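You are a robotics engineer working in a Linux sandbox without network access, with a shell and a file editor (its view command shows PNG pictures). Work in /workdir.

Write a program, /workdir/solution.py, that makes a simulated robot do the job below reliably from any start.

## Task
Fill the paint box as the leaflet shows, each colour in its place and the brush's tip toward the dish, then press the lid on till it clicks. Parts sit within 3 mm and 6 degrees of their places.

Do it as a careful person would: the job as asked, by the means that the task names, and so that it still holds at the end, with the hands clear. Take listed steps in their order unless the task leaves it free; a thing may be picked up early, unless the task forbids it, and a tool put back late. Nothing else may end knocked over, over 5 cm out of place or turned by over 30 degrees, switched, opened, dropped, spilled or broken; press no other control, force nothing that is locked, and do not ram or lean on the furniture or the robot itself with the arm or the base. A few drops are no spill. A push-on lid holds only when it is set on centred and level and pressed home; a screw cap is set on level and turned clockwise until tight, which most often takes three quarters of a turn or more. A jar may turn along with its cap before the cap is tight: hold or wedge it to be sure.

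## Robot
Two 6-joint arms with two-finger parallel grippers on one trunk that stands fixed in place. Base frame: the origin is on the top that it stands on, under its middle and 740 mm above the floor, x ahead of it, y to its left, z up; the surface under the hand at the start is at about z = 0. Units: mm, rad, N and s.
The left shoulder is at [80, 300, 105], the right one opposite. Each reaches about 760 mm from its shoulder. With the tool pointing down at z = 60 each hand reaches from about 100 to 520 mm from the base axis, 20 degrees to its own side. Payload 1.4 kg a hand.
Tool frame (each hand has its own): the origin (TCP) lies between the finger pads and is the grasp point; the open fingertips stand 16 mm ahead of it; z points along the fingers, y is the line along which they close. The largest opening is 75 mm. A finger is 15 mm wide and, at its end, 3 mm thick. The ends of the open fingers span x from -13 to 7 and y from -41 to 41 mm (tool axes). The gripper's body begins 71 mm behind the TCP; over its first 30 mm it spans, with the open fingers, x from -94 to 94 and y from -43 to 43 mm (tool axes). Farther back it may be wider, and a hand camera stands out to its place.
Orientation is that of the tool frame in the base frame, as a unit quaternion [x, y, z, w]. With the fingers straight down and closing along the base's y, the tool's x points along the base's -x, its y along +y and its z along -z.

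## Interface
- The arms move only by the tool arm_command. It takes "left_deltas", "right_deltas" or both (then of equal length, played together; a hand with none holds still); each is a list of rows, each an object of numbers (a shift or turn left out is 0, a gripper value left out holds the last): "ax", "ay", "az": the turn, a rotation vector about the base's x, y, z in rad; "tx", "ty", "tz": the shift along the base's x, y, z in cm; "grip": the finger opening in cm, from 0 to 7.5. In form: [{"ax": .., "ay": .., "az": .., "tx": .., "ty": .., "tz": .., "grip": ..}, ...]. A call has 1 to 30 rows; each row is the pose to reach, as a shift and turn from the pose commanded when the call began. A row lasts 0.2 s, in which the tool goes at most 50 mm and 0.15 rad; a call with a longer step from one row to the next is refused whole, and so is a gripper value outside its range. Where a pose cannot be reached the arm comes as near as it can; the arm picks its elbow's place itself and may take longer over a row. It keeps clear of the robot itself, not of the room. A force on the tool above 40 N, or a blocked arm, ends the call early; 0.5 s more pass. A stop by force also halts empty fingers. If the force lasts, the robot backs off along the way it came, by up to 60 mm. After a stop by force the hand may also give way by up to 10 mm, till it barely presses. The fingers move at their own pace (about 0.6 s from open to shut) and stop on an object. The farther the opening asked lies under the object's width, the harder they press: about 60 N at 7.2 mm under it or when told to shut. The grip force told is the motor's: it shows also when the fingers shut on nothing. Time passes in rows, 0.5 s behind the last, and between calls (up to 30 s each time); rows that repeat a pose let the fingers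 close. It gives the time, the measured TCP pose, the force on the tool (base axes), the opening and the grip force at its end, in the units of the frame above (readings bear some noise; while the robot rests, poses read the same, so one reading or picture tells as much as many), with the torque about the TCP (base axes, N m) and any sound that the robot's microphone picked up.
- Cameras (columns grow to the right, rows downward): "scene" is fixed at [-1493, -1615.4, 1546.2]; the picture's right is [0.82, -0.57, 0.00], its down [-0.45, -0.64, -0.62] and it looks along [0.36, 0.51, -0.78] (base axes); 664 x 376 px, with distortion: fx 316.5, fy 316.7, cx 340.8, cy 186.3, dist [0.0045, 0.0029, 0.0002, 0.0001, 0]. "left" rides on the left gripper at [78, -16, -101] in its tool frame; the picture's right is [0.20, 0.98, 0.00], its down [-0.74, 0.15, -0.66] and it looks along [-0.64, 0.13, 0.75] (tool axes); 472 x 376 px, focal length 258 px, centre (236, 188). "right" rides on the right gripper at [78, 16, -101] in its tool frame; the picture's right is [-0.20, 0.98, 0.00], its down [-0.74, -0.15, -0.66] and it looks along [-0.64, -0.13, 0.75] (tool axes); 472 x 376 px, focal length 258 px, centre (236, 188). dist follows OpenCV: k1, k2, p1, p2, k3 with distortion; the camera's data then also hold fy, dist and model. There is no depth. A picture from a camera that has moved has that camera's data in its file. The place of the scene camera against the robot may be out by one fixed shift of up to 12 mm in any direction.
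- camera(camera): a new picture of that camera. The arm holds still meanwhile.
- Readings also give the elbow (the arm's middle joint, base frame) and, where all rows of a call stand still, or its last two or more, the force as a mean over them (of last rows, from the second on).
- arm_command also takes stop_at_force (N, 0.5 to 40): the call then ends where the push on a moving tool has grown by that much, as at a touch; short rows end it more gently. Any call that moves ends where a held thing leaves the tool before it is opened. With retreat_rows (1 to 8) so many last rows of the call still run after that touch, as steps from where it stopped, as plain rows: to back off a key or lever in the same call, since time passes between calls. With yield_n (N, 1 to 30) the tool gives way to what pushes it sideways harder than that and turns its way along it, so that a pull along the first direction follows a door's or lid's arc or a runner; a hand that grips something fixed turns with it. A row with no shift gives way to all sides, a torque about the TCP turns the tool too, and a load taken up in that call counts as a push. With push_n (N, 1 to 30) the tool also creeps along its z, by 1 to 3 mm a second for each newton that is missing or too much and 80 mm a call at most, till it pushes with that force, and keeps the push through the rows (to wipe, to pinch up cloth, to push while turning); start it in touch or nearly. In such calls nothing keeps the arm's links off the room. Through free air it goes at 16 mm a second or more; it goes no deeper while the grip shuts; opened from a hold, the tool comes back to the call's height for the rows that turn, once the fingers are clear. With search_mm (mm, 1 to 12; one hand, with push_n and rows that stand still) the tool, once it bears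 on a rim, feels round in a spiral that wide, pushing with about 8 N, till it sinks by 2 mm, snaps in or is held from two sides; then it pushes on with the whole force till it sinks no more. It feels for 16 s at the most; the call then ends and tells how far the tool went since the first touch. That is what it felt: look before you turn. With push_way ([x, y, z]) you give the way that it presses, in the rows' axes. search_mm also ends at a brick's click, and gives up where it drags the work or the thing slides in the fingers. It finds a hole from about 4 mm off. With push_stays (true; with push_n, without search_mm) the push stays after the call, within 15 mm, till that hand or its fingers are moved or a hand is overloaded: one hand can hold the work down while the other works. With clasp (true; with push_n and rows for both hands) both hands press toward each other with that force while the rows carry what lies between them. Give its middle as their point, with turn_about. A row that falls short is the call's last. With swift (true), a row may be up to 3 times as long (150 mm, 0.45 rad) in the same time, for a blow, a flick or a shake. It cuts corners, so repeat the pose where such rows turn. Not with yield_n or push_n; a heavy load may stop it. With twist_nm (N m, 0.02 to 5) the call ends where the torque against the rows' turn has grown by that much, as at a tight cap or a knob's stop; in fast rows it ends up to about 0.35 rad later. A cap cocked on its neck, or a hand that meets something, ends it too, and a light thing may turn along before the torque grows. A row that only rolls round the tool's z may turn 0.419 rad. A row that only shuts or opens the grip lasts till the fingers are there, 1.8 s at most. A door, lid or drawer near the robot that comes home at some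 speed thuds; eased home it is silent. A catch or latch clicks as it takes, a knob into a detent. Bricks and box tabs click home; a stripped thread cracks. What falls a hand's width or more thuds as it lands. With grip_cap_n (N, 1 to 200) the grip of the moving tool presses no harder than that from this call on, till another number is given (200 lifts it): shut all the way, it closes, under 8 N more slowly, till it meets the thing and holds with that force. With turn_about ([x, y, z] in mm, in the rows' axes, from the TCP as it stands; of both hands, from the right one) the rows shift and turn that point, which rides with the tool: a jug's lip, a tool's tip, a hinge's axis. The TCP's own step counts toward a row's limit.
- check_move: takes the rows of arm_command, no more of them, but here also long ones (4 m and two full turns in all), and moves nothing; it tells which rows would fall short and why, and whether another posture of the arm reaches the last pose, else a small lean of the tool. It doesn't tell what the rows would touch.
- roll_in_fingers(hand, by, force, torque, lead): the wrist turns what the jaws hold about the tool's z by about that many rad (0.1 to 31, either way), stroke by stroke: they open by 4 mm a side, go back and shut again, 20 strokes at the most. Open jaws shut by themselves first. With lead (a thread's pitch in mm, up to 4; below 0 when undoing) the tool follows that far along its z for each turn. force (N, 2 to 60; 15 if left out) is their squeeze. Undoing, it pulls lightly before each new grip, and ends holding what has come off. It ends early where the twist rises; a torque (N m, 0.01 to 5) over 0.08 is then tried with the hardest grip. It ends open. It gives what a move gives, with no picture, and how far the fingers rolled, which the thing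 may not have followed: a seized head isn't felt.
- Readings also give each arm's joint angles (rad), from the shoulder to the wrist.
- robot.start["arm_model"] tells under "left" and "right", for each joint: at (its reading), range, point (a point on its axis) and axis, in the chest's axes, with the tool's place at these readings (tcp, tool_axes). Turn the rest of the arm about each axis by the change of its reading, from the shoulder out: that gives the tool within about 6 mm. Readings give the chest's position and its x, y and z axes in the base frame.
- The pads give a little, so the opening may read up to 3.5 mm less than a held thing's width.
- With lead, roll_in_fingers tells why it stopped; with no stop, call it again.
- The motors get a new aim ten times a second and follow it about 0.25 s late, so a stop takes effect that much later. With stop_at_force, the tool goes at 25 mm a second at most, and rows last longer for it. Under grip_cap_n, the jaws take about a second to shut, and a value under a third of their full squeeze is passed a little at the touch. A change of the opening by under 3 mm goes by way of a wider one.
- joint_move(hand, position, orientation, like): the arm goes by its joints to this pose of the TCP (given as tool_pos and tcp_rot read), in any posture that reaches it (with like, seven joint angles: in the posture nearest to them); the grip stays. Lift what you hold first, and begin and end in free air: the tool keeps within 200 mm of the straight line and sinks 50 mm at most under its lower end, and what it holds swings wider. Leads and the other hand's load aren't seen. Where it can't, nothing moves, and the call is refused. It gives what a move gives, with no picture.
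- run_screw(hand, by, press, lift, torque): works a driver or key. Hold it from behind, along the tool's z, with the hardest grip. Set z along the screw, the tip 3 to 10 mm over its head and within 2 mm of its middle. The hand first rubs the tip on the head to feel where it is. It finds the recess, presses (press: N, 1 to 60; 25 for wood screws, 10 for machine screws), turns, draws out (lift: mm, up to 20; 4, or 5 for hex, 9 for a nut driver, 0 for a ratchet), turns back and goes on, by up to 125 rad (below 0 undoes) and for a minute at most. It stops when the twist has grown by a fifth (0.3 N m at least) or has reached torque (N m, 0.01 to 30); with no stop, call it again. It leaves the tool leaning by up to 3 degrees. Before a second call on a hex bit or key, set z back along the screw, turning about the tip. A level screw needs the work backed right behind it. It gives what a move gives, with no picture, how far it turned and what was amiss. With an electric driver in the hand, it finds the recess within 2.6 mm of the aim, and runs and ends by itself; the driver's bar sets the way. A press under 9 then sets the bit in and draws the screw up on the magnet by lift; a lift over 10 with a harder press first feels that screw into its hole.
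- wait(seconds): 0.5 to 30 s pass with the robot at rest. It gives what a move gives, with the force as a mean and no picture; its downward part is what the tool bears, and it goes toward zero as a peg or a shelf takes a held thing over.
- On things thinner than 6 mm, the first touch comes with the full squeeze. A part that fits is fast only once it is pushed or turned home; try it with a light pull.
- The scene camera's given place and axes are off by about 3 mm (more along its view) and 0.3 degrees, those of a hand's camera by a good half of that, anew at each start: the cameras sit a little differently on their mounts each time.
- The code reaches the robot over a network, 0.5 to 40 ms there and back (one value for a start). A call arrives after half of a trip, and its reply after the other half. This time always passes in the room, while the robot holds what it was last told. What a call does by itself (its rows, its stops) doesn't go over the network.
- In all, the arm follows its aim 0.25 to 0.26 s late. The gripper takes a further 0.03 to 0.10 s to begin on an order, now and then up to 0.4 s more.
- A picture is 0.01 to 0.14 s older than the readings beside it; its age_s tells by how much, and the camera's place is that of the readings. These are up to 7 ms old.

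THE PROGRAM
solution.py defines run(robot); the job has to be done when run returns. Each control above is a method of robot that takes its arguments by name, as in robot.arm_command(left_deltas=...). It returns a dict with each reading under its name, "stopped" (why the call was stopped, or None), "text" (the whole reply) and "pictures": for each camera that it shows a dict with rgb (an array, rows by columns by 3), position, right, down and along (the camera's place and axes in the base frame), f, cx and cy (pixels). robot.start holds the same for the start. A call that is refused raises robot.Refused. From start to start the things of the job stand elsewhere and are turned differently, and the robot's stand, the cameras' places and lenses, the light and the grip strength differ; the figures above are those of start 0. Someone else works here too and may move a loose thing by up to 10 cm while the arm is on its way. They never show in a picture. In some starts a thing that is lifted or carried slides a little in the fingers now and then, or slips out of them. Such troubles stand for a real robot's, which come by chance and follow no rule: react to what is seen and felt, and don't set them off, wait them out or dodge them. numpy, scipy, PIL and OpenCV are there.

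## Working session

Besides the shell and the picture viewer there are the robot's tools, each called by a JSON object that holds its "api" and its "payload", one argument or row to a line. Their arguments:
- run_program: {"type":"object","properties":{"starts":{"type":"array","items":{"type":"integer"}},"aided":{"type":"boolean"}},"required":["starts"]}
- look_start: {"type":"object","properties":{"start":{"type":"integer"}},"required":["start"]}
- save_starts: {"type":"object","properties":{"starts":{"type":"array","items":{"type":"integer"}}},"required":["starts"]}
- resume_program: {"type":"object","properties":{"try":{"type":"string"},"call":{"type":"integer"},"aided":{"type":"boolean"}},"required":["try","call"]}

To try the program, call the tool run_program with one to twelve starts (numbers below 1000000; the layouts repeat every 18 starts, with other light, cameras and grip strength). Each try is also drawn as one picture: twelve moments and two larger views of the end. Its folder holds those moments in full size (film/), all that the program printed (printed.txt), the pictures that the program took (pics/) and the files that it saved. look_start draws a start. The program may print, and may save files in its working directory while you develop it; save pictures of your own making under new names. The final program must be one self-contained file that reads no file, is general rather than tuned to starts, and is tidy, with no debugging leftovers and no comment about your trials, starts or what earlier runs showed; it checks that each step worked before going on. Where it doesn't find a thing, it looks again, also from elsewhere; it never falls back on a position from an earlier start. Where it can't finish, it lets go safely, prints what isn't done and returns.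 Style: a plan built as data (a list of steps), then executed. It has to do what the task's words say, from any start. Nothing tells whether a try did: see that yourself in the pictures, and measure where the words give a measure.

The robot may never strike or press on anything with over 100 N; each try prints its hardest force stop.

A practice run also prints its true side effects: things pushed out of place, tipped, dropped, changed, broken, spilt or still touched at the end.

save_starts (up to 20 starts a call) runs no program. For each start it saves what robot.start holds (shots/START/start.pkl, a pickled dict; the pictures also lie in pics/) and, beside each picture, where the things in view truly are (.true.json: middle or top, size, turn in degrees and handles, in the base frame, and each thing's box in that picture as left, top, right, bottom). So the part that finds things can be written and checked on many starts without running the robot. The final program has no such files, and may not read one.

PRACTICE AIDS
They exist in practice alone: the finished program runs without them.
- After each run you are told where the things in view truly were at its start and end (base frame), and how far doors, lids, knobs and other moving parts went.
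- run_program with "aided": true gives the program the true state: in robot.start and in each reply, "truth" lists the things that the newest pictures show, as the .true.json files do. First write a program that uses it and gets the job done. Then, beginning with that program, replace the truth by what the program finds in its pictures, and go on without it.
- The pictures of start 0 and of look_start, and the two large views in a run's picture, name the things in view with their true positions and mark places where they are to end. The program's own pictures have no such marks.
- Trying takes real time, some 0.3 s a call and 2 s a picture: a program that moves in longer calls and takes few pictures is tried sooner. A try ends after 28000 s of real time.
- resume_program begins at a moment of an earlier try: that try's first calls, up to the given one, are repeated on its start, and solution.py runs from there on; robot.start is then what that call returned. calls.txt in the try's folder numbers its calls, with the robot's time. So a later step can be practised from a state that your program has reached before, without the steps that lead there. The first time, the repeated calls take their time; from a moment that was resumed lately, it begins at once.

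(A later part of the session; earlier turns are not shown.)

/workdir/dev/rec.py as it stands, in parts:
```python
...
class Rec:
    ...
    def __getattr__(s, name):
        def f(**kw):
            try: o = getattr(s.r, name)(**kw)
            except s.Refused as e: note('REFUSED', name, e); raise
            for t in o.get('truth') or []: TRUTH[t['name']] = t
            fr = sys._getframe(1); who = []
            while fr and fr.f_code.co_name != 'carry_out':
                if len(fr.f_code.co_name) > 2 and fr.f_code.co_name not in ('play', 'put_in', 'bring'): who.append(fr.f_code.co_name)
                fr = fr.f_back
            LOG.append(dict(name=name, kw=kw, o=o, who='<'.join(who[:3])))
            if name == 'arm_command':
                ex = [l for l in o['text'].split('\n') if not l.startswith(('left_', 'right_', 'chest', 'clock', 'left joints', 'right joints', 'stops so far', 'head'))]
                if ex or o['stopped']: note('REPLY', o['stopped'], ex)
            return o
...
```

```bash
cd /workdir && cat src/h_job.py src/i_plan.py; sed -i "s/'left joints', 'right joints', 'stops so far'/'left joints', 'right joints', 'stops so far', 'head'/" dev/rec.py; sed -i "s#/notes.txt | sed#/notes.txt | grep -v 'head pan' | sed#" dev/n.sh; cat dev/n.sh
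```

```text
# ---------------------------------------------------------------- the skills

# Postures from which a hand camera looks down on the table, and more of them for what these do not show.
LOOKOUTS = [(turn, -0.1, 1.9, 1.25, 0.7, 1.8) for turn in (-1.3, -0.85, -0.4, 0.05, 0.5)] \
    + [(turn, -0.5, 2.1, 1.45, 0.7, 1.3) for turn in (0.0, -0.8)] \
    + [(turn, -0.1, 1.9, 1.3, 2.44, -1.5) for turn in (0.6, -0.1)]
MORE_LOOKOUTS = [(turn, -0.35, 1.95, 1.5, 1.57, roll) for turn in (-1.5, -0.9, -0.3, 0.3, 0.9) for roll in (-2, 0, 2)] \
    + [(turn, 0.2, 1.5, 1.5, 1.57, 0) for turn in (-1.2, -0.6, 0, 0.6, 1.1)]
CROSSWISE = np.pi / 2, -np.pi / 2
PROUD = 2.2  # a part with a corner this far over its seat is not in
TRIES = 12
DITHERS = 0, 0.8, -0.8, 0  # shifts of the aim along the line of sight, in which the eye is least sure


class Worker:
    def __init__(self, robot):
        belief = Belief()
        self.robot, self.world = robot, World(belief)
        self.arms = [Arm(robot, belief, side) for side in ("left", "right")]
        self.planner = Planner(self.world, self.arms)
        self.things, self.box, self.done = self.world.things, self.world.things["box"], set()
        self.home = None  # where the box was found
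        self.allowances = defaultdict(lambda: 0 * Z)  # corrections of the aim, from where a part came to lie

    @property
    def laden(self):
        """The arm that holds something, if any."""
        return next((arm for arm in self.arms if arm.load), None)

    @property
    def clicked(self):
        return any(arm.clicked for arm in self.arms)

    # ---- getting about

    def travel(self, arm, goal, opening=None):
        """Takes the arm to a posture in free air, with the other arm out of the way."""
        for other in self.arms:
            if other is not arm and abs(other.q - PARK).max() > 0.15:
                other.move(self.planner.way(other, PARK), rest=0)
        arm.move(self.planner.way(arm, np.array(arm.reached(goal))), opening)

    def rise(self, arm):
        """Lifts the hand straight up, clear of all that lies on the table."""
        T = arm.tool.pose()
        missing = HOVER + 7 - (T @ TIP)[2, 3]
        if missing > 8:
            arm.move([arm.reached(self.planner.hover(arm, T, height)) for height in np.linspace(0, missing, 4)[1:]], pace=8)

    # ---- looking

    def snap(self, arm):
        return View(self.robot.camera(camera=arm.side)["pictures"][arm.side], arm)

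    def look(self, arm):
        return self.world.take_in(self.snap(arm))

    def confirm(self, arm, thing):
        """Looks, and makes sure that the thing, or something in it, is about where it was."""
        view = self.snap(arm)
        if not any(seen.within(thing) for seen in self.world.take_in(view)):
            self.spot(thing, view)
            raise Setback(f"the {thing.name} is not where it was")

    def spot(self, thing, view):
        """Searches a picture for a thing that has been moved."""
        before = thing.pose()
        if self.world.rediscover(thing, view) and thing is self.box:
            self.home = thing.pose() @ inverse(before) @ self.home if before[:2, 3].any() else thing.pose()
        return thing.known

    def survey(self):
        for arm in self.arms:
            self.world.sight_fingers(View(self.robot.start["pictures"][arm.side], arm))
        views = []
        for arm in self.arms[::-1]:
            for lookout in LOOKOUTS:
                self.travel(arm, lookout, 0 if arm.gap > 5 else None)
                views.append(self.snap(arm))
            self.world.sight_fingers(views[-len(LOOKOUTS)])
        now = [(arm.q, arm.linkage.play) for arm in self.arms]
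        self.world.calibrate(views)
        for thing in self.things.values():
            if thing.kind is not REST:
                self.world.discover(thing, views)
        for arm, joints in zip(self.arms, now):
            arm.place(*joints)
        brush, rest = self.things["brush"], self.things["rest"]
        rest.T, rest.known = flat(*carry(brush.T, HANDLE)[:2], 0, yaw_of(brush.T)), brush.known
        self.home = self.box.pose()

    def search(self, thing):
        """Looks for a thing from one lookout after another, first around the place where it last was."""
        cells = grid(*(np.arange(*ends, 20) for ends in AREA.T), [10])
        chances = np.exp(-(norm(cells - thing.pose()[:3, 3]) / 90) ** 2) * thing.pose()[:2, 3].any() + 1e-3
        lookouts = [(arm, q, arm.would_see(q, cells)) for arm in self.arms for q in np.array(LOOKOUTS + MORE_LOOKOUTS)
                    if self.planner.room_at(arm, q) > 5]
        for _ in range(min(len(lookouts), 24)):
            arm, q, sight = lookouts.pop(np.argmax([chances @ sight for _, _, sight in lookouts]))
            if arm.can_work(q):
                self.travel(arm, q, 0 if arm.gap > 5 and not arm.load else None)
                view = self.snap(arm)
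                self.world.take_in(view)
                if self.spot(thing, view):
                    return
                chances *= 1 - 0.7 * sight
        raise Defeat(f"the {thing.name} is nowhere to be seen")

    # ---- taking and leaving

    def seize(self, thing, carriage):
        arm, grasp = carriage.arm, carriage.grasp

        def over(height):
            return arm.reached(self.planner.hover(arm, thing.pose() @ grasp.T, height))

        self.planner.failures[thing, arm, grasp] += 1
        self.travel(arm, over(HOVER), carriage.opening)
        self.confirm(arm, thing)
        risk, opening = self.planner.opening(arm, thing, grasp)
        if risk + self.planner.strain(arm, thing.pose() @ grasp.T, opening) > 1.3 * carriage.cost + 2:
            raise Setback(f"there is too little room beside the {thing.name}")
        arm.move([over(18)], opening if abs(opening - arm.gap) > 1 else None, pace=15)
        self.confirm(arm, thing)
        arm.move([over(9), over(0.5)], pace=6)
        arm.trim(TIP, thing.pose() @ grasp.T @ TIP, across=0.8, height=0.7)
        self.look(arm)
        arm.grip(grasp.width - 6)
        if not grasp.width - 4.5 < arm.gap < grasp.span + 1.5:
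            arm.grip(max(opening, arm.gap + 5))
            thing.known = False
            raise Setback(f"the {thing.name} is not between the fingers")
        self.planner.failures.clear()
        for other in self.arms:
            other.clicked = False
        self.take_over(arm, thing, grasp)

    @staticmethod
    def take_over(arm, thing, grasp):
        """The shut fingers centre the thing and turn its sides flat to them."""
        thing.attach(arm.tool)
        squared = np.array([0, 1, 0, 1, 0, 1] if abs(grasp.T[1, 1]) > 0.7 else [1, 0, 0, 0, 1, 1])
        thing.T = nudged(inverse(grasp.T), offset(inverse(grasp.T), thing.T) * (1 - squared))
        thing.loosen((0.3, 0.3, 0.2, 0.01, 0.01, 0.01), keep=1 - squared)
        arm.load, arm.grasp = thing, grasp

    def release(self, arm):
        """Opens the fingers, eased off first so that they drag nothing along."""
        thing = arm.load
        arm.lower(-0.7)
        thing.attach(None)
        arm.grip(max(arm.gap, arm.grasp.width) + HOLDS[thing.kind][2])
        arm.load = arm.grasp = None
        self.rise(arm)

    def leave(self, arm):
        """Lets go of a load that stands on the table."""
        thing = arm.load
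        self.release(arm)
        self.world.lay(thing, *thing.T[:2, 3], yaw_of(thing.T), askew=False)
        self.confirm(arm, thing)

    def set_aside(self, arm, targets):
        """Leaves the load on the bare table, where it is easy to bring to one of the targets from."""
        thing = arm.load
        spot = self.planner.relay(thing, Carriage(arm, arm.grasp, 0, [], 0), targets)
        self.travel(arm, self.planner.hover(arm, spot @ arm.grasp.T))
        self.look(arm)
        arm.glide(raised(spot @ arm.grasp.T, 3), pace=10)
        arm.lower(5)
        self.leave(arm)

    def make_reachable(self, step):
        """Slides the box a little if the part's place in it is hard to reach."""
        carriage = self.planner.slide(self.box, self.home, self.things[step.part], step.seats(self.things))
        if carriage:
            self.seize(self.box, carriage)
            try:
                carriage.arm.glide(raised(carriage.stops[1] @ inverse(self.box.T), 1), pace=4)
            finally:
                self.leave(carriage.arm)

    def recover(self):
        """After a setback: notes what has left the fingers, and lifts the hands."""
        for arm in self.arms:
            arm.play([arm.idle()] * 3)
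            if arm.load and arm.gap < arm.grasp.width - 4.5:
                arm.load.attach(None)
                arm.load.known, arm.load, arm.grasp = False, None, None
            with suppress(Setback):
                self.rise(arm)

    # ---- fitting a part

    def lift_of(self, step):
        """How far the part's highest corner stands over its seat, or infinity if the part is elsewhere."""
        part = self.things[step.part]
        corners = ring(*np.divide(part.kind.size[:2], 2), 0, np.inf)
        for seat in step.seats(self.things):
            shifts = carry(inverse(seat) @ part.pose(), corners) - corners
            if part.known and norm(shifts[:, :2]).max() < 2.5:
                return shifts[:, 2].max()
        return np.inf

    def line_up(self, arm, rim):
        """Brings the load to just over the pose rim(), by eye."""
        part, turn = arm.load, 0.3 / arm.load.kind.size[0]
        for _ in range(3):
            arm.trim(part.T, rim(), above=3.4, across=0.22, height=0.8, turn=turn)
            self.look(arm)
            change, steps = arm.aim(part.T, rim())
            miss = steps[:, 3:] @ change[3:]
            if norm(miss[:2]) < 0.35 and abs(miss[5]) < 1.5 * turn:
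                break

    def approach(self, arm, over):
        """Brings the load close over its place, which over(height) gives, and sights the box on the way."""
        def posture(height, aside=0):
            return self.planner.hover(arm, over(0) @ inverse(arm.load.T) @ pose(Y * aside * arm.sign), height)

        def room(aside):
            return -np.inf if posture(28, aside) is None else min(self.planner.room_at(arm, posture(28, aside)), 10)

        covering = arm.load.kind is LID  # it hides what is under it, so the box is sighted from beside
        aside = max((55, -70, 40, -55), key=room) if covering else 0
        self.travel(arm, posture(HOVER, aside))
        self.confirm(arm, self.box)
        arm.move([arm.reached(posture(28 if covering else 20, aside))], pace=15)
        self.confirm(arm, self.box)
        if covering:
            arm.move([arm.reached(posture(28))], pace=10)
        arm.glide(over(14) @ inverse(arm.load.T), pace=5)
        arm.trim(arm.load.T, over(13), across=0.7, turn=0.02)

    def insert(self, arm, step, target):
        """Lowers the load into its place. A small part that lands on the rim is lifted and aimed anew."""
        part, holder = arm.load, self.things[step.holder]
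        seat, heights = inverse(holder.pose()) @ target, []

        def over(height):
            return holder.pose() @ pose(Z * height + self.allowances[step]) @ seat

        def height():
            return (inverse(over(0)) @ part.pose())[2, 3]

        self.approach(arm, over)
        for dither in DITHERS if part.kind in SMALL else DITHERS[:1]:
            if heights:
                arm.lower(height() - step.depth - 2)
            shift = pose(dither * arm.tool.pose()[:3, 0] * (1, 1, 0))
            self.line_up(arm, lambda: shift @ over(step.depth - 1.2))
            arm.lower(height() + 1.5)
            arm.tool.loosen((0.2, 0.2, 0.1, 0.001, 0.001, 0.002))
            self.box.loosen((0.4, 0.4, 0, 0, 0, 0.003))
            part.loosen((0.1, 0.1, 0.1, 0.005, 0.01, 0.005))
            self.look(arm)
            heights.append(height())
            if self.clicked or heights[-1] < max(1.3, min(max(heights), step.depth) - 2):
                return
        if heights[-1] > step.depth + 1:
            arm.grasp = replace(arm.grasp, exact=part.kind is LID)
            raise Setback(f"the {part.name} does not go into its place")

    def inspect(self, arm, step):
        """Looks at a part from where the hand is and from the sides. If it lies in its seat, it is the holder's."""
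        part, holder = self.things[step.part], self.things[step.holder]
        part.assume(holder, flat(*step.seat), part.play(1.5))
        seen = part in self.look(arm)
        for side in self.planner.above(arm, part.pose(), CROSSWISE, 60):
            self.travel(arm, side)
            seen = part in self.look(arm)
            if seen and self.lift_of(step) < PROUD:
                break
        if not (self.clicked or seen and self.lift_of(step) < PROUD):
            downhill = part.T[:3, 2] * part.kind.size + step.seat - part.T[:3, 3]
            self.allowances[step] = self.allowances[step] / 2 + 0.6 * unit(downhill * (1, 1, 0))
            part.attach(None)
            part.known = seen
            raise Setback(f"the {part.name} does not lie flat in its place")
        part.assume(holder, flat(*part.T[:2, 3], step.seat[2], yaw_of(part.T)), part.play(0.3))

    def over_box(self, T, yaws, height):
        """Takes a hand, shut, to that height over a pose on the box."""
        for arm in sorted(self.arms, key=lambda arm: abs(norm(T[:2, 3] - arm.chain.points[0, :2]) - 260)):
            for posture in self.planner.above(arm, T, yaws, height):
                self.travel(arm, posture, 0)
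                self.confirm(arm, self.box)
                return arm
        raise Setback("no arm reaches over the box")

    def uncover(self):
        """Takes the lid away from the box, if it is there."""
        lid = self.things["lid"]
        if lid.known and lid.pose()[2, 3] > 5 and not self.laden:
            if carriage := self.planner.cheapest(self.planner.pickups(lid, 30.0)):
                self.seize(lid, carriage)
                self.rise(carriage.arm)
        if self.laden:
            self.set_aside(self.laden, [])

    def bring(self, step):
        """Gets the part into a hand that can set it into its place. Gives that arm and the pose to set it to."""
        part = self.things[step.part]
        for _ in range(4):
            if arm := self.laden:
                holds = [Carriage(arm, arm.grasp, 0, [], 0)] * (arm.grasp.exact and arm.load is part)
                if carriage := self.planner.cheapest(self.planner.onward(part, holds, step.seats(self.things)), 2 * DETOUR):
                    return arm, carriage.stops[0]
            else:
                self.make_reachable(step)
                carriage = self.planner.fetch(part, step.seats(self.things))
                arm = carriage.arm
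                self.seize(part, carriage)
                self.rise(arm)
                if len(carriage.stops) > 1:
                    return arm, carriage.stops[1]
            self.set_aside(arm, step.seats(self.things))
        raise Setback(f"no hand gets a good hold of the {part.name}")

    # ---- the plan's skills: each is one try, which ends in a Setback unless its result is seen or heard

    def put_in(self, step):
        part, rail = self.things[step.part], self.things["rail"]
        if not self.laden and self.lift_of(step) < 1.5:
            arm = self.over_box(part.pose(), (0, np.pi), HOVER)
        else:
            arm, target = self.bring(step)
            self.insert(arm, step, target)
            self.release(arm)
            self.box.loosen((2, 2, 0, 0, 0, 0.02))
            rail.loosen(rail.play(0.2))
        self.inspect(arm, step)

    def review(self, step):
        """Makes sure that what was put in is still in place. What is not, is to be done again."""
        self.uncover()
        arm = self.over_box(self.things[step.part].pose(), CROSSWISE, 80)
        seen = self.look(arm)
        for earlier in [earlier for earlier in PLAN if earlier in self.done]:
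            if not any(thing.within(self.things[earlier.part]) for thing in seen):
                self.done.remove(earlier)
                self.inspect(arm, earlier)
                self.done.add(earlier)

    def press_home(self, step):
        lid = self.things[step.part]
        arm = self.over_box(lid.pose(), np.arange(4) * np.pi / 2, HOVER + 10)
        arm.glide(raised(arm.tool.pose(), lid.pose()[2, 3] + LID.size[2] + 2 - (arm.tool.pose() @ TIP)[2, 3]), pace=6)
        arm.press(12 if self.clicked else 33)
        self.box.loosen((2, 2, 0, 0, 0, 0.02))
        self.rise(arm)
        if not self.clicked:
            raise Setback("the lid has not clicked")

    # ---- working through a plan

    def carry_out(self, plan):
        self.survey()
        setbacks = Counter()
        while step := next((step for step in plan if step not in self.done), None):
            try:
                for thing in (self.box, self.things[step.part]):
                    if not thing.known:
                        self.search(thing)
                step.skill(self, step)
                self.done.add(step)
            except Setback as setback:
                setbacks[step] += 1
                if setbacks[step] == TRIES:
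                    raise Defeat(setback) from setback
                if setbacks[step] % 3 == 0 and not self.clicked:
                    self.done -= set(plan[plan.index(step) - step.back:plan.index(step)])
                self.recover()

    def withdraw(self):
        """Sets down what is still held and takes the hands away."""
        self.recover()
        for arm in sorted(self.arms, key=lambda arm: not arm.load):
            with suppress(Setback):
                if arm.load:
                    self.set_aside(arm, [])
            with suppress(Setback):
                self.travel(arm, PARK)
# ---------------------------------------------------------------- the plan


@dataclass(frozen=True)
class Step:
    skill: callable
    part: str
    holder: str = None
    seat: tuple = None  # where the part ends, in the holder's frame
    depth: float = None  # how far it sinks into the holder
    back: int = 0  # how many steps before it are done anew when it keeps failing

    def seats(self, things):
        """The poses in which the part is in its place."""
        turns = np.arange(0, 6, things[self.part].kind.period)
        return [things[self.holder].pose() @ flat(*self.seat, turn) for turn in turns]


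# As the leaflet shows them, from the far end of the rail to the end by the dish.
ORDER = "yellow", "orange", "red", "pink", "purple", "blue", "teal", "green", "brown", "black"

PLAN = [
    Step(Worker.put_in, "rail", "box", (-17.55, 7.5, 6.8), 4.0),
    *(Step(Worker.put_in, paint, "rail", (x, 0, 3.0), 5.0) for paint, x in zip(ORDER, SLOTS)),
    Step(Worker.put_in, "brush", "box", (-29.0, -15.4, 6.6), 4.2),
    Step(Worker.put_in, "dish", "box", (98.85, 0, 6.6), 4.2),
    Step(Worker.review, "box"),
    Step(Worker.put_in, "lid", "box", (0, 0, 7.0), 4.0, back=1),
    Step(Worker.press_home, "lid", back=2),
]


def run(robot):
    worker = Worker(robot)
    try:
        worker.carry_out(PLAN)
    except (Defeat, Setback) as reason:
        left = [f"{step.skill.__name__.replace('_', ' ')} {step.part}" for step in PLAN if step not in worker.done]
        print(f"Stopped, as {reason}. Not done: {', '.join(left)}.")
    else:
        print("The paint box is filled and its lid has clicked shut.")
    finally:
        worker.withdraw()
#!/bin/bash
# n.sh run [from to] : compact notes
awk -v a=${2:-0} -v b=${3:-99999} '$1>=a && $1<=b' /workdir/runs/$1/notes.txt | grep -v 'head pan' | sed 's/array//; s/  */ /g; s/\. / /g; s/\.\]/]/g; s/\[ /[/g; s/ \]/]/g; s/-0 /0 /g; s/inspected/insp/' | cut -c1-${W:-150}
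```

```bash
cd /workdir && dev/n.sh 023_start3 340 520; echo; cat dev/calls.py; cat dev/show.py; cat dev/crop.py; cat dev/tr.py
```

```text
344 aimed BRP [1 1.3 7.6 -0.2 0.3 0.1]
347 down BR- [-0.1 -0.3 0.1 -1.6 1.6 0.1] F 4.8 [-44.9 8.1 9 0 2 21]
355 insp BRP (4.3, ([-1 , 1.7, 3.9, 1.1, 1.4, -0.9])) [-44.9 8.1 9 0 0 20]
355 SETBACK the pink does not lie flat in its place
360 pick pink left RELAY cost 0.0 grasp 0.0 19 35.0 [218 148 13]
381 aside [295 160 0]
386 pick pink left direct cost 0.0 grasp 0.0 19 35.0 [295 160 0]
407 aimed BRP [0 1.3 6.3 -0.2 0.5 0.1]
409 down BR- [-0.3 -0.1 0.6 -1.3 1.6 0.1] F 4.8 [-44.9 8.1 9 0 2 21]
417 insp BRP (1.0, ([0.1, 0.3, 0.9, 0 , 0.4, -0.1])) [-44.9 8.1 9 0 0 20]
420 pick purple right RELAY cost 2.8 grasp 2.5 16 28.0 [81 3 0]
433 SETBACK the purple is not between the fingers
436 searching purple

import sys;sys.path.insert(0,'/workdir/dev')
from show import *
d=load(sys.argv[1]);a,b=int(sys.argv[2]),int(sys.argv[3])
for i in range(a-1,min(b,len(d['log']))):
    e=d['log'][i];o=e['o']
    if e['name']=='check_move': continue
    k='right' if 'right_deltas' in e['kw'] else 'left';tr={t['name']:t for t in o.get('truth') or []}
    print(i+1,e.get('who',e['name'][:3]).split('<')[0],len(e['kw'].get(k+'_deltas',[])),*([o.get(k+'_tool_pos'),o.get(k+'_wrist_force'),o.get(k+'_finger_gap')] if e['name']!='camera' else []),*[(l['centre'],l['yaw'],l['foot_top_z'],l['tilt']) for n in sys.argv[4:] if (l:=tr.get(TRUE[n]))])
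# show.py run idx... : crops of logged pictures (nearest at or before idx) with believed outlines; env K scale, FULL=1
import sys;sys.path.insert(0,'/workdir/dev')
from lib import *
def load(r): return pickle.load(open(f'/workdir/runs/{r}/log.pkl','rb'))
def restore(d,i):
    while 'state' not in d['log'][i]: i-=1
    e=d['log'][i];s=e['state'];B=Belief();h=Hand(B,d['start'],s['side']);W=World(B);h.gap=s['gap'];h.camera.T=s['mount'];h.tool.T=inverse(h.linkage.T)@s['cam']@inverse(s['mount'])
    B.P*=0;h.place=lambda *a:None
    for n,T in s['poses'].items(): W.things[n].assume(None,T,[.5,.5,.5,.01,.01,.01]);W.things[n].known=True
    if s.get('load'): W.things[s['load']].attach(h.tool)
    return i,s,W,View(e['o']['pictures'][s['side']],h)
if __name__=='__main__':
    ims=[];lab=[];full=os.environ.get('FULL');k=int(os.environ.get('K',1 if full else 3))
    for a in sys.argv[1:]:
        if '_' in a: d=load(a);continue
        i,s,W,v=restore(d,min(int(a),len(d['log']))-1);im=overlay(W,v,k,None if not os.environ.get('RAW') else [])
        ims.append(im if full else im[130*k:300*k,155*k:317*k]);lab.append(f"{i+1} "+' '.join(f"{n}:{s['seen'].get(n)}" for n in s['need']))
        for n in s['need']:
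            t=W.things[n];f=W.match(v,t) if t.known else None
            if not s['seen'].get(n): print(i+1,n,s['seen'].get(n),f and (round(f.share,2),round(f.extent,2),W.paint_of(v,f.T),offset(t.seen_from(v.hand.camera)[0],f.T)))
    cv2.imwrite('/tmp/a.png',montage(ims,min(len(ims),1950//ims[0].shape[1]),lab))
# crop.py name run idx... : crops around a thing's believed place; env S = half size px, K = scale
import sys;sys.path.insert(0,'/workdir/dev')
from show import *
n=sys.argv[1];k=int(os.environ.get('K',2));S=int(os.environ.get('S',120));ims=[];lab=[]
for a in sys.argv[2:]:
    if '_' in a: d=load(a);continue
    i,s,W,v=restore(d,int(a)-1);t=W.things[n];im=overlay(W,v,k,[] if os.environ.get('RAW') else [n])[::-1,::-1]
    c=np.clip(v.pixels(t.seen_from(v.hand.camera)[0][:3,3]),S,(472-S,376-S)).astype(int)*k
    ims.append(im[c[1]-S*k:c[1]+S*k,c[0]-S*k:c[0]+S*k][::-1,::-1]);f=W.match(v,t);lab.append(f"{i+1} {s['seen'].get(n)} "+(f"{f.share:.2f} {f.extent:.2f}" if f else ''))
cv2.imwrite('/tmp/a.png',montage(ims,min(len(ims),1950//ims[0].shape[1]),lab))
# tr.py run name : the calls at which the truth of a thing changed
import sys;sys.path.insert(0,'/workdir/dev')
from show import *
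d=load(sys.argv[1]);last=None;a,b=(int(x) for x in sys.argv[3:5]) if len(sys.argv)>3 else (0,99999)
for i,e in enumerate(d['log']):
    for t in e['o'].get('truth') or []:
        if t['name']==TRUE[sys.argv[2]] and e['name']=='camera' and a<=i+1<=b:
            k=(t['centre'],t['yaw'],t['tilt'],t['foot_top_z'])
            if k!=last: print(i+1,*k)
            last=k
```

```bash
cd /workdir && dev/n.sh 023_start6 680 920
```

```text
683 aimed B-- [-0.3 -0.5 6.5 0.5 -0.8 0.1]
686 down B-- [-0.1 0 -0.1 1.1 -1.5 0] F 4.8 [67.1 6.8 9 0 2 20]
694 insp BRB (0.6, ([0.1, 0 , 0.4, -0.4, -0.5, -0.2])) [67.1 6.8 9 0 0 20]
699 pick brush left direct cost 1.8 grasp 0.0 9 25.0 [479 381 9]
711 SETBACK the brush is not between the fingers
714 searching brush
735 search brush True [476 378 13] [487.0, 369.0, 13.0]
740 pick brush left direct cost 1.7 grasp 0.7 9 25.0 [476 378 13]
753 SETBACK the brush is not between the fingers
756 searching brush
777 search brush True [476 378 13] [486.0, 368.0, 13.0]
782 pick brush left direct cost 2.7 grasp 0.7 9 25.0 [476 378 13]
792 SETBACK the brush is not between the fingers
795 searching brush
908 search brush False [479 379 9] [489.0, 367.0, 14.0]
```

```bash
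cd /workdir && python3 dev/calls.py 023_start3 418 440 purple; FULL=1 K=2 python3 dev/show.py 023_start3 425 427 431 440; cp /tmp/a.png /tmp/b.png; python3 dev/calls.py 023_start6 698 714 brush; python3 dev/calls.py 023_start6 740 755 brush;  FULL=1 K=2 python3 dev/show.py 023_start6 704 706 710 752
```

```text
422 move 12 [192.4, 388.3, 142.7] [0.6, -0.1, -0.7] 29.1
424 move 21 [90.3, -1.8, 63.9] [0.3, 0.7, 1.9] 27.8
425 snap 0 ([88.0, 6.0, 6.0], -126.0, [0.0, 11.0], 0)
426 move 5 [93.0, -0.9, 38.1] [-0.2, 0.4, 0.9] 27.8 ([88.0, 6.0, 6.0], -126.0, [0.0, 11.0], 0)
427 snap 0 ([88.0, 6.0, 6.0], -126.0, [0.0, 11.0], 0)
428 move 8 [92.1, -0.4, 22.0] [0.4, -1.8, 5.1] 28.0 ([89.0, 11.0, 8.0], -130.0, [0.0, 16.0], 90)
429 nudge 4 [93.0, 1.9, 24.1] [1.7, 1.4, -0.9] 27.9 ([89.0, 11.0, 8.0], -130.0, [0.0, 16.0], 90)
430 nudge 4 [93.7, 3.3, 24.0] [1.3, 1.6, 0.5] 27.9 ([89.0, 11.0, 8.0], -130.0, [0.0, 16.0], 90)
431 snap 0 ([89.0, 11.0, 8.0], -130.0, [0.0, 16.0], 90)
432 grip 3 [93.4, 3.4, 24.2] [0.6, -0.8, 0.2] 11.0 ([87.0, 8.0, 8.0], -122.0, [0.0, 16.0], 88)
433 grip 3 [93.3, 3.8, 24.3] [0.9, 1.4, 0.2] 27.6 ([87.0, 8.0, 8.0], -127.0, [0.0, 16.0], 90)
434 recover 3 [192.1, 388.7, 144.0] [0.4, -0.1, -0.4] 29.1 ([87.0, 8.0, 8.0], -127.0, [0.0, 16.0], 90)
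435 recover 3 [93.2, 3.6, 24.2] [1.2, 1.3, -0.2] 27.6 ([87.0, 8.0, 8.0], -127.0, [0.0, 16.0], 90)
436 move 11 [93.3, 2.8, 69.4] [-0.4, 0.2, -0.8] 27.6 ([87.0, 8.0, 8.0], -127.0, [0.0, 16.0], 90)
440 move 21 [179.8, -62.9, 152.9] [-1.3, -1.0, -2.0] 0.0 ([87.0, 8.0, 8.0], -127.0, [0.0, 16.0], 90)
431 purple False (np.float64(0.38), np.float64(1.0), 'grey', array([ 1.81,  0.59, -0.75,  0.  ,  0.01, -0.03]))
431 purple False (np.float64(0.38), np.float64(1.0), 'grey', array([ 1.81,  0.59, -0.75,  0.  ,  0.01, -0.03]))
701 move 17 [487.9, 389.9, 76.2] [-4.7, -1.2, -1.7] 25.1 ([487.0, 368.0, 13.0], -105.0, [9.0, 18.0], 0)
702 snap 0 ([487.0, 368.0, 13.0], -105.0, [9.0, 18.0], 0)
703 move 5 [489.8, 378.2, 49.0] [4.1, 1.2, 0.6] 25.1 ([487.0, 368.0, 13.0], -105.0, [9.0, 18.0], 0)
704 snap 0 ([487.0, 368.0, 13.0], -105.0, [9.0, 18.0], 0)
705 move 8 [489.9, 380.9, 31.6] [-0.3, -0.1, 0.7] 25.1 ([487.0, 368.0, 13.0], -105.0, [9.0, 18.0], 0)
706 nudge 4 [490.2, 383.4, 32.5] [2.6, 1.4, 0.0] 25.1 ([487.0, 368.0, 13.0], -105.0, [9.0, 18.0], 0)
707 nudge 4 [490.3, 382.9, 32.7] [2.6, 1.1, 0.2] 25.1 ([487.0, 368.0, 13.0], -105.0, [9.0, 18.0], 0)
708 nudge 4 [490.5, 382.8, 33.1] [3.2, 1.9, -0.2] 25.1 ([487.0, 368.0, 13.0], -105.0, [9.0, 18.0], 0)
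709 snap 0 ([487.0, 368.0, 13.0], -105.0, [9.0, 18.0], 0)
710 grip 3 [490.6, 382.8, 38.3] [0.6, -0.1, 0.1] 2.4 ([487.0, 369.0, 13.0], -105.0, [9.0, 18.0], 0)
711 grip 3 [490.7, 382.6, 38.4] [1.0, 0.1, -0.1] 25.3 ([487.0, 369.0, 13.0], -105.0, [9.0, 18.0], 0)
712 recover 3 [490.7, 382.5, 38.2] [1.0, 0.6, 0.5] 25.3 ([487.0, 369.0, 13.0], -105.0, [9.0, 18.0], 0)
713 move 11 [487.7, 382.2, 70.4] [-3.0, -1.2, -1.0] 25.3 ([487.0, 369.0, 13.0], -105.0, [9.0, 18.0], 0)
714 recover 3 [189.8, -390.5, 142.2] [0.8, -1.3, 0.8] 29.0 ([487.0, 369.0, 13.0], -105.0, [9.0, 18.0], 0)
742 move 16 [485.5, 381.3, 76.2] [-4.1, -1.7, -1.4] 24.9 ([487.0, 369.0, 13.0], -105.0, [9.0, 18.0], 0)
743 snap 0 ([487.0, 369.0, 13.0], -105.0, [9.0, 18.0], 0)
744 move 5 [487.5, 386.1, 49.8] [-0.5, -0.3, 0.7] 24.9 ([487.0, 369.0, 13.0], -105.0, [9.0, 18.0], 0)
745 snap 0 ([487.0, 369.0, 13.0], -105.0, [9.0, 18.0], 0)
746 move 8 [489.0, 384.1, 32.5] [0.2, -0.4, 0.8] 24.9 ([487.0, 369.0, 13.0], -105.0, [9.0, 18.0], 0)
747 nudge 4 [489.6, 384.1, 32.8] [-1.9, 0.0, 0.4] 24.9 ([487.0, 369.0, 13.0], -105.0, [9.0, 18.0], 0)
748 nudge 4 [489.7, 383.5, 33.0] [0.3, 0.6, 0.1] 24.9 ([487.0, 369.0, 13.0], -105.0, [9.0, 18.0], 0)
749 nudge 4 [489.6, 383.2, 32.9] [-0.1, 0.9, 0.6] 24.9 ([487.0, 369.0, 13.0], -105.0, [9.0, 18.0], 0)
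750 nudge 4 [489.5, 383.0, 32.8] [0.2, -0.8, -0.3] 24.9 ([487.0, 369.0, 13.0], -105.0, [9.0, 18.0], 0)
751 snap 0 ([487.0, 369.0, 13.0], -105.0, [9.0, 18.0], 0)
752 grip 3 [489.9, 381.2, 35.1] [-0.3, -0.3, 1.1] 2.2 ([487.0, 368.0, 14.0], -105.0, [9.0, 18.0], 6)
753 grip 3 [490.0, 381.3, 35.1] [-1.2, 0.2, 1.3] 25.1 ([486.0, 368.0, 13.0], -105.0, [7.0, 20.0], 60)
754 recover 3 [489.6, 381.9, 35.1] [-1.3, -1.3, 0.4] 25.1 ([486.0, 368.0, 13.0], -105.0, [7.0, 20.0], 60)
755 move 11 [487.6, 382.7, 73.2] [-4.6, -2.6, -0.8] 25.1 ([486.0, 368.0, 13.0], -105.0, [7.0, 20.0], 60)
```

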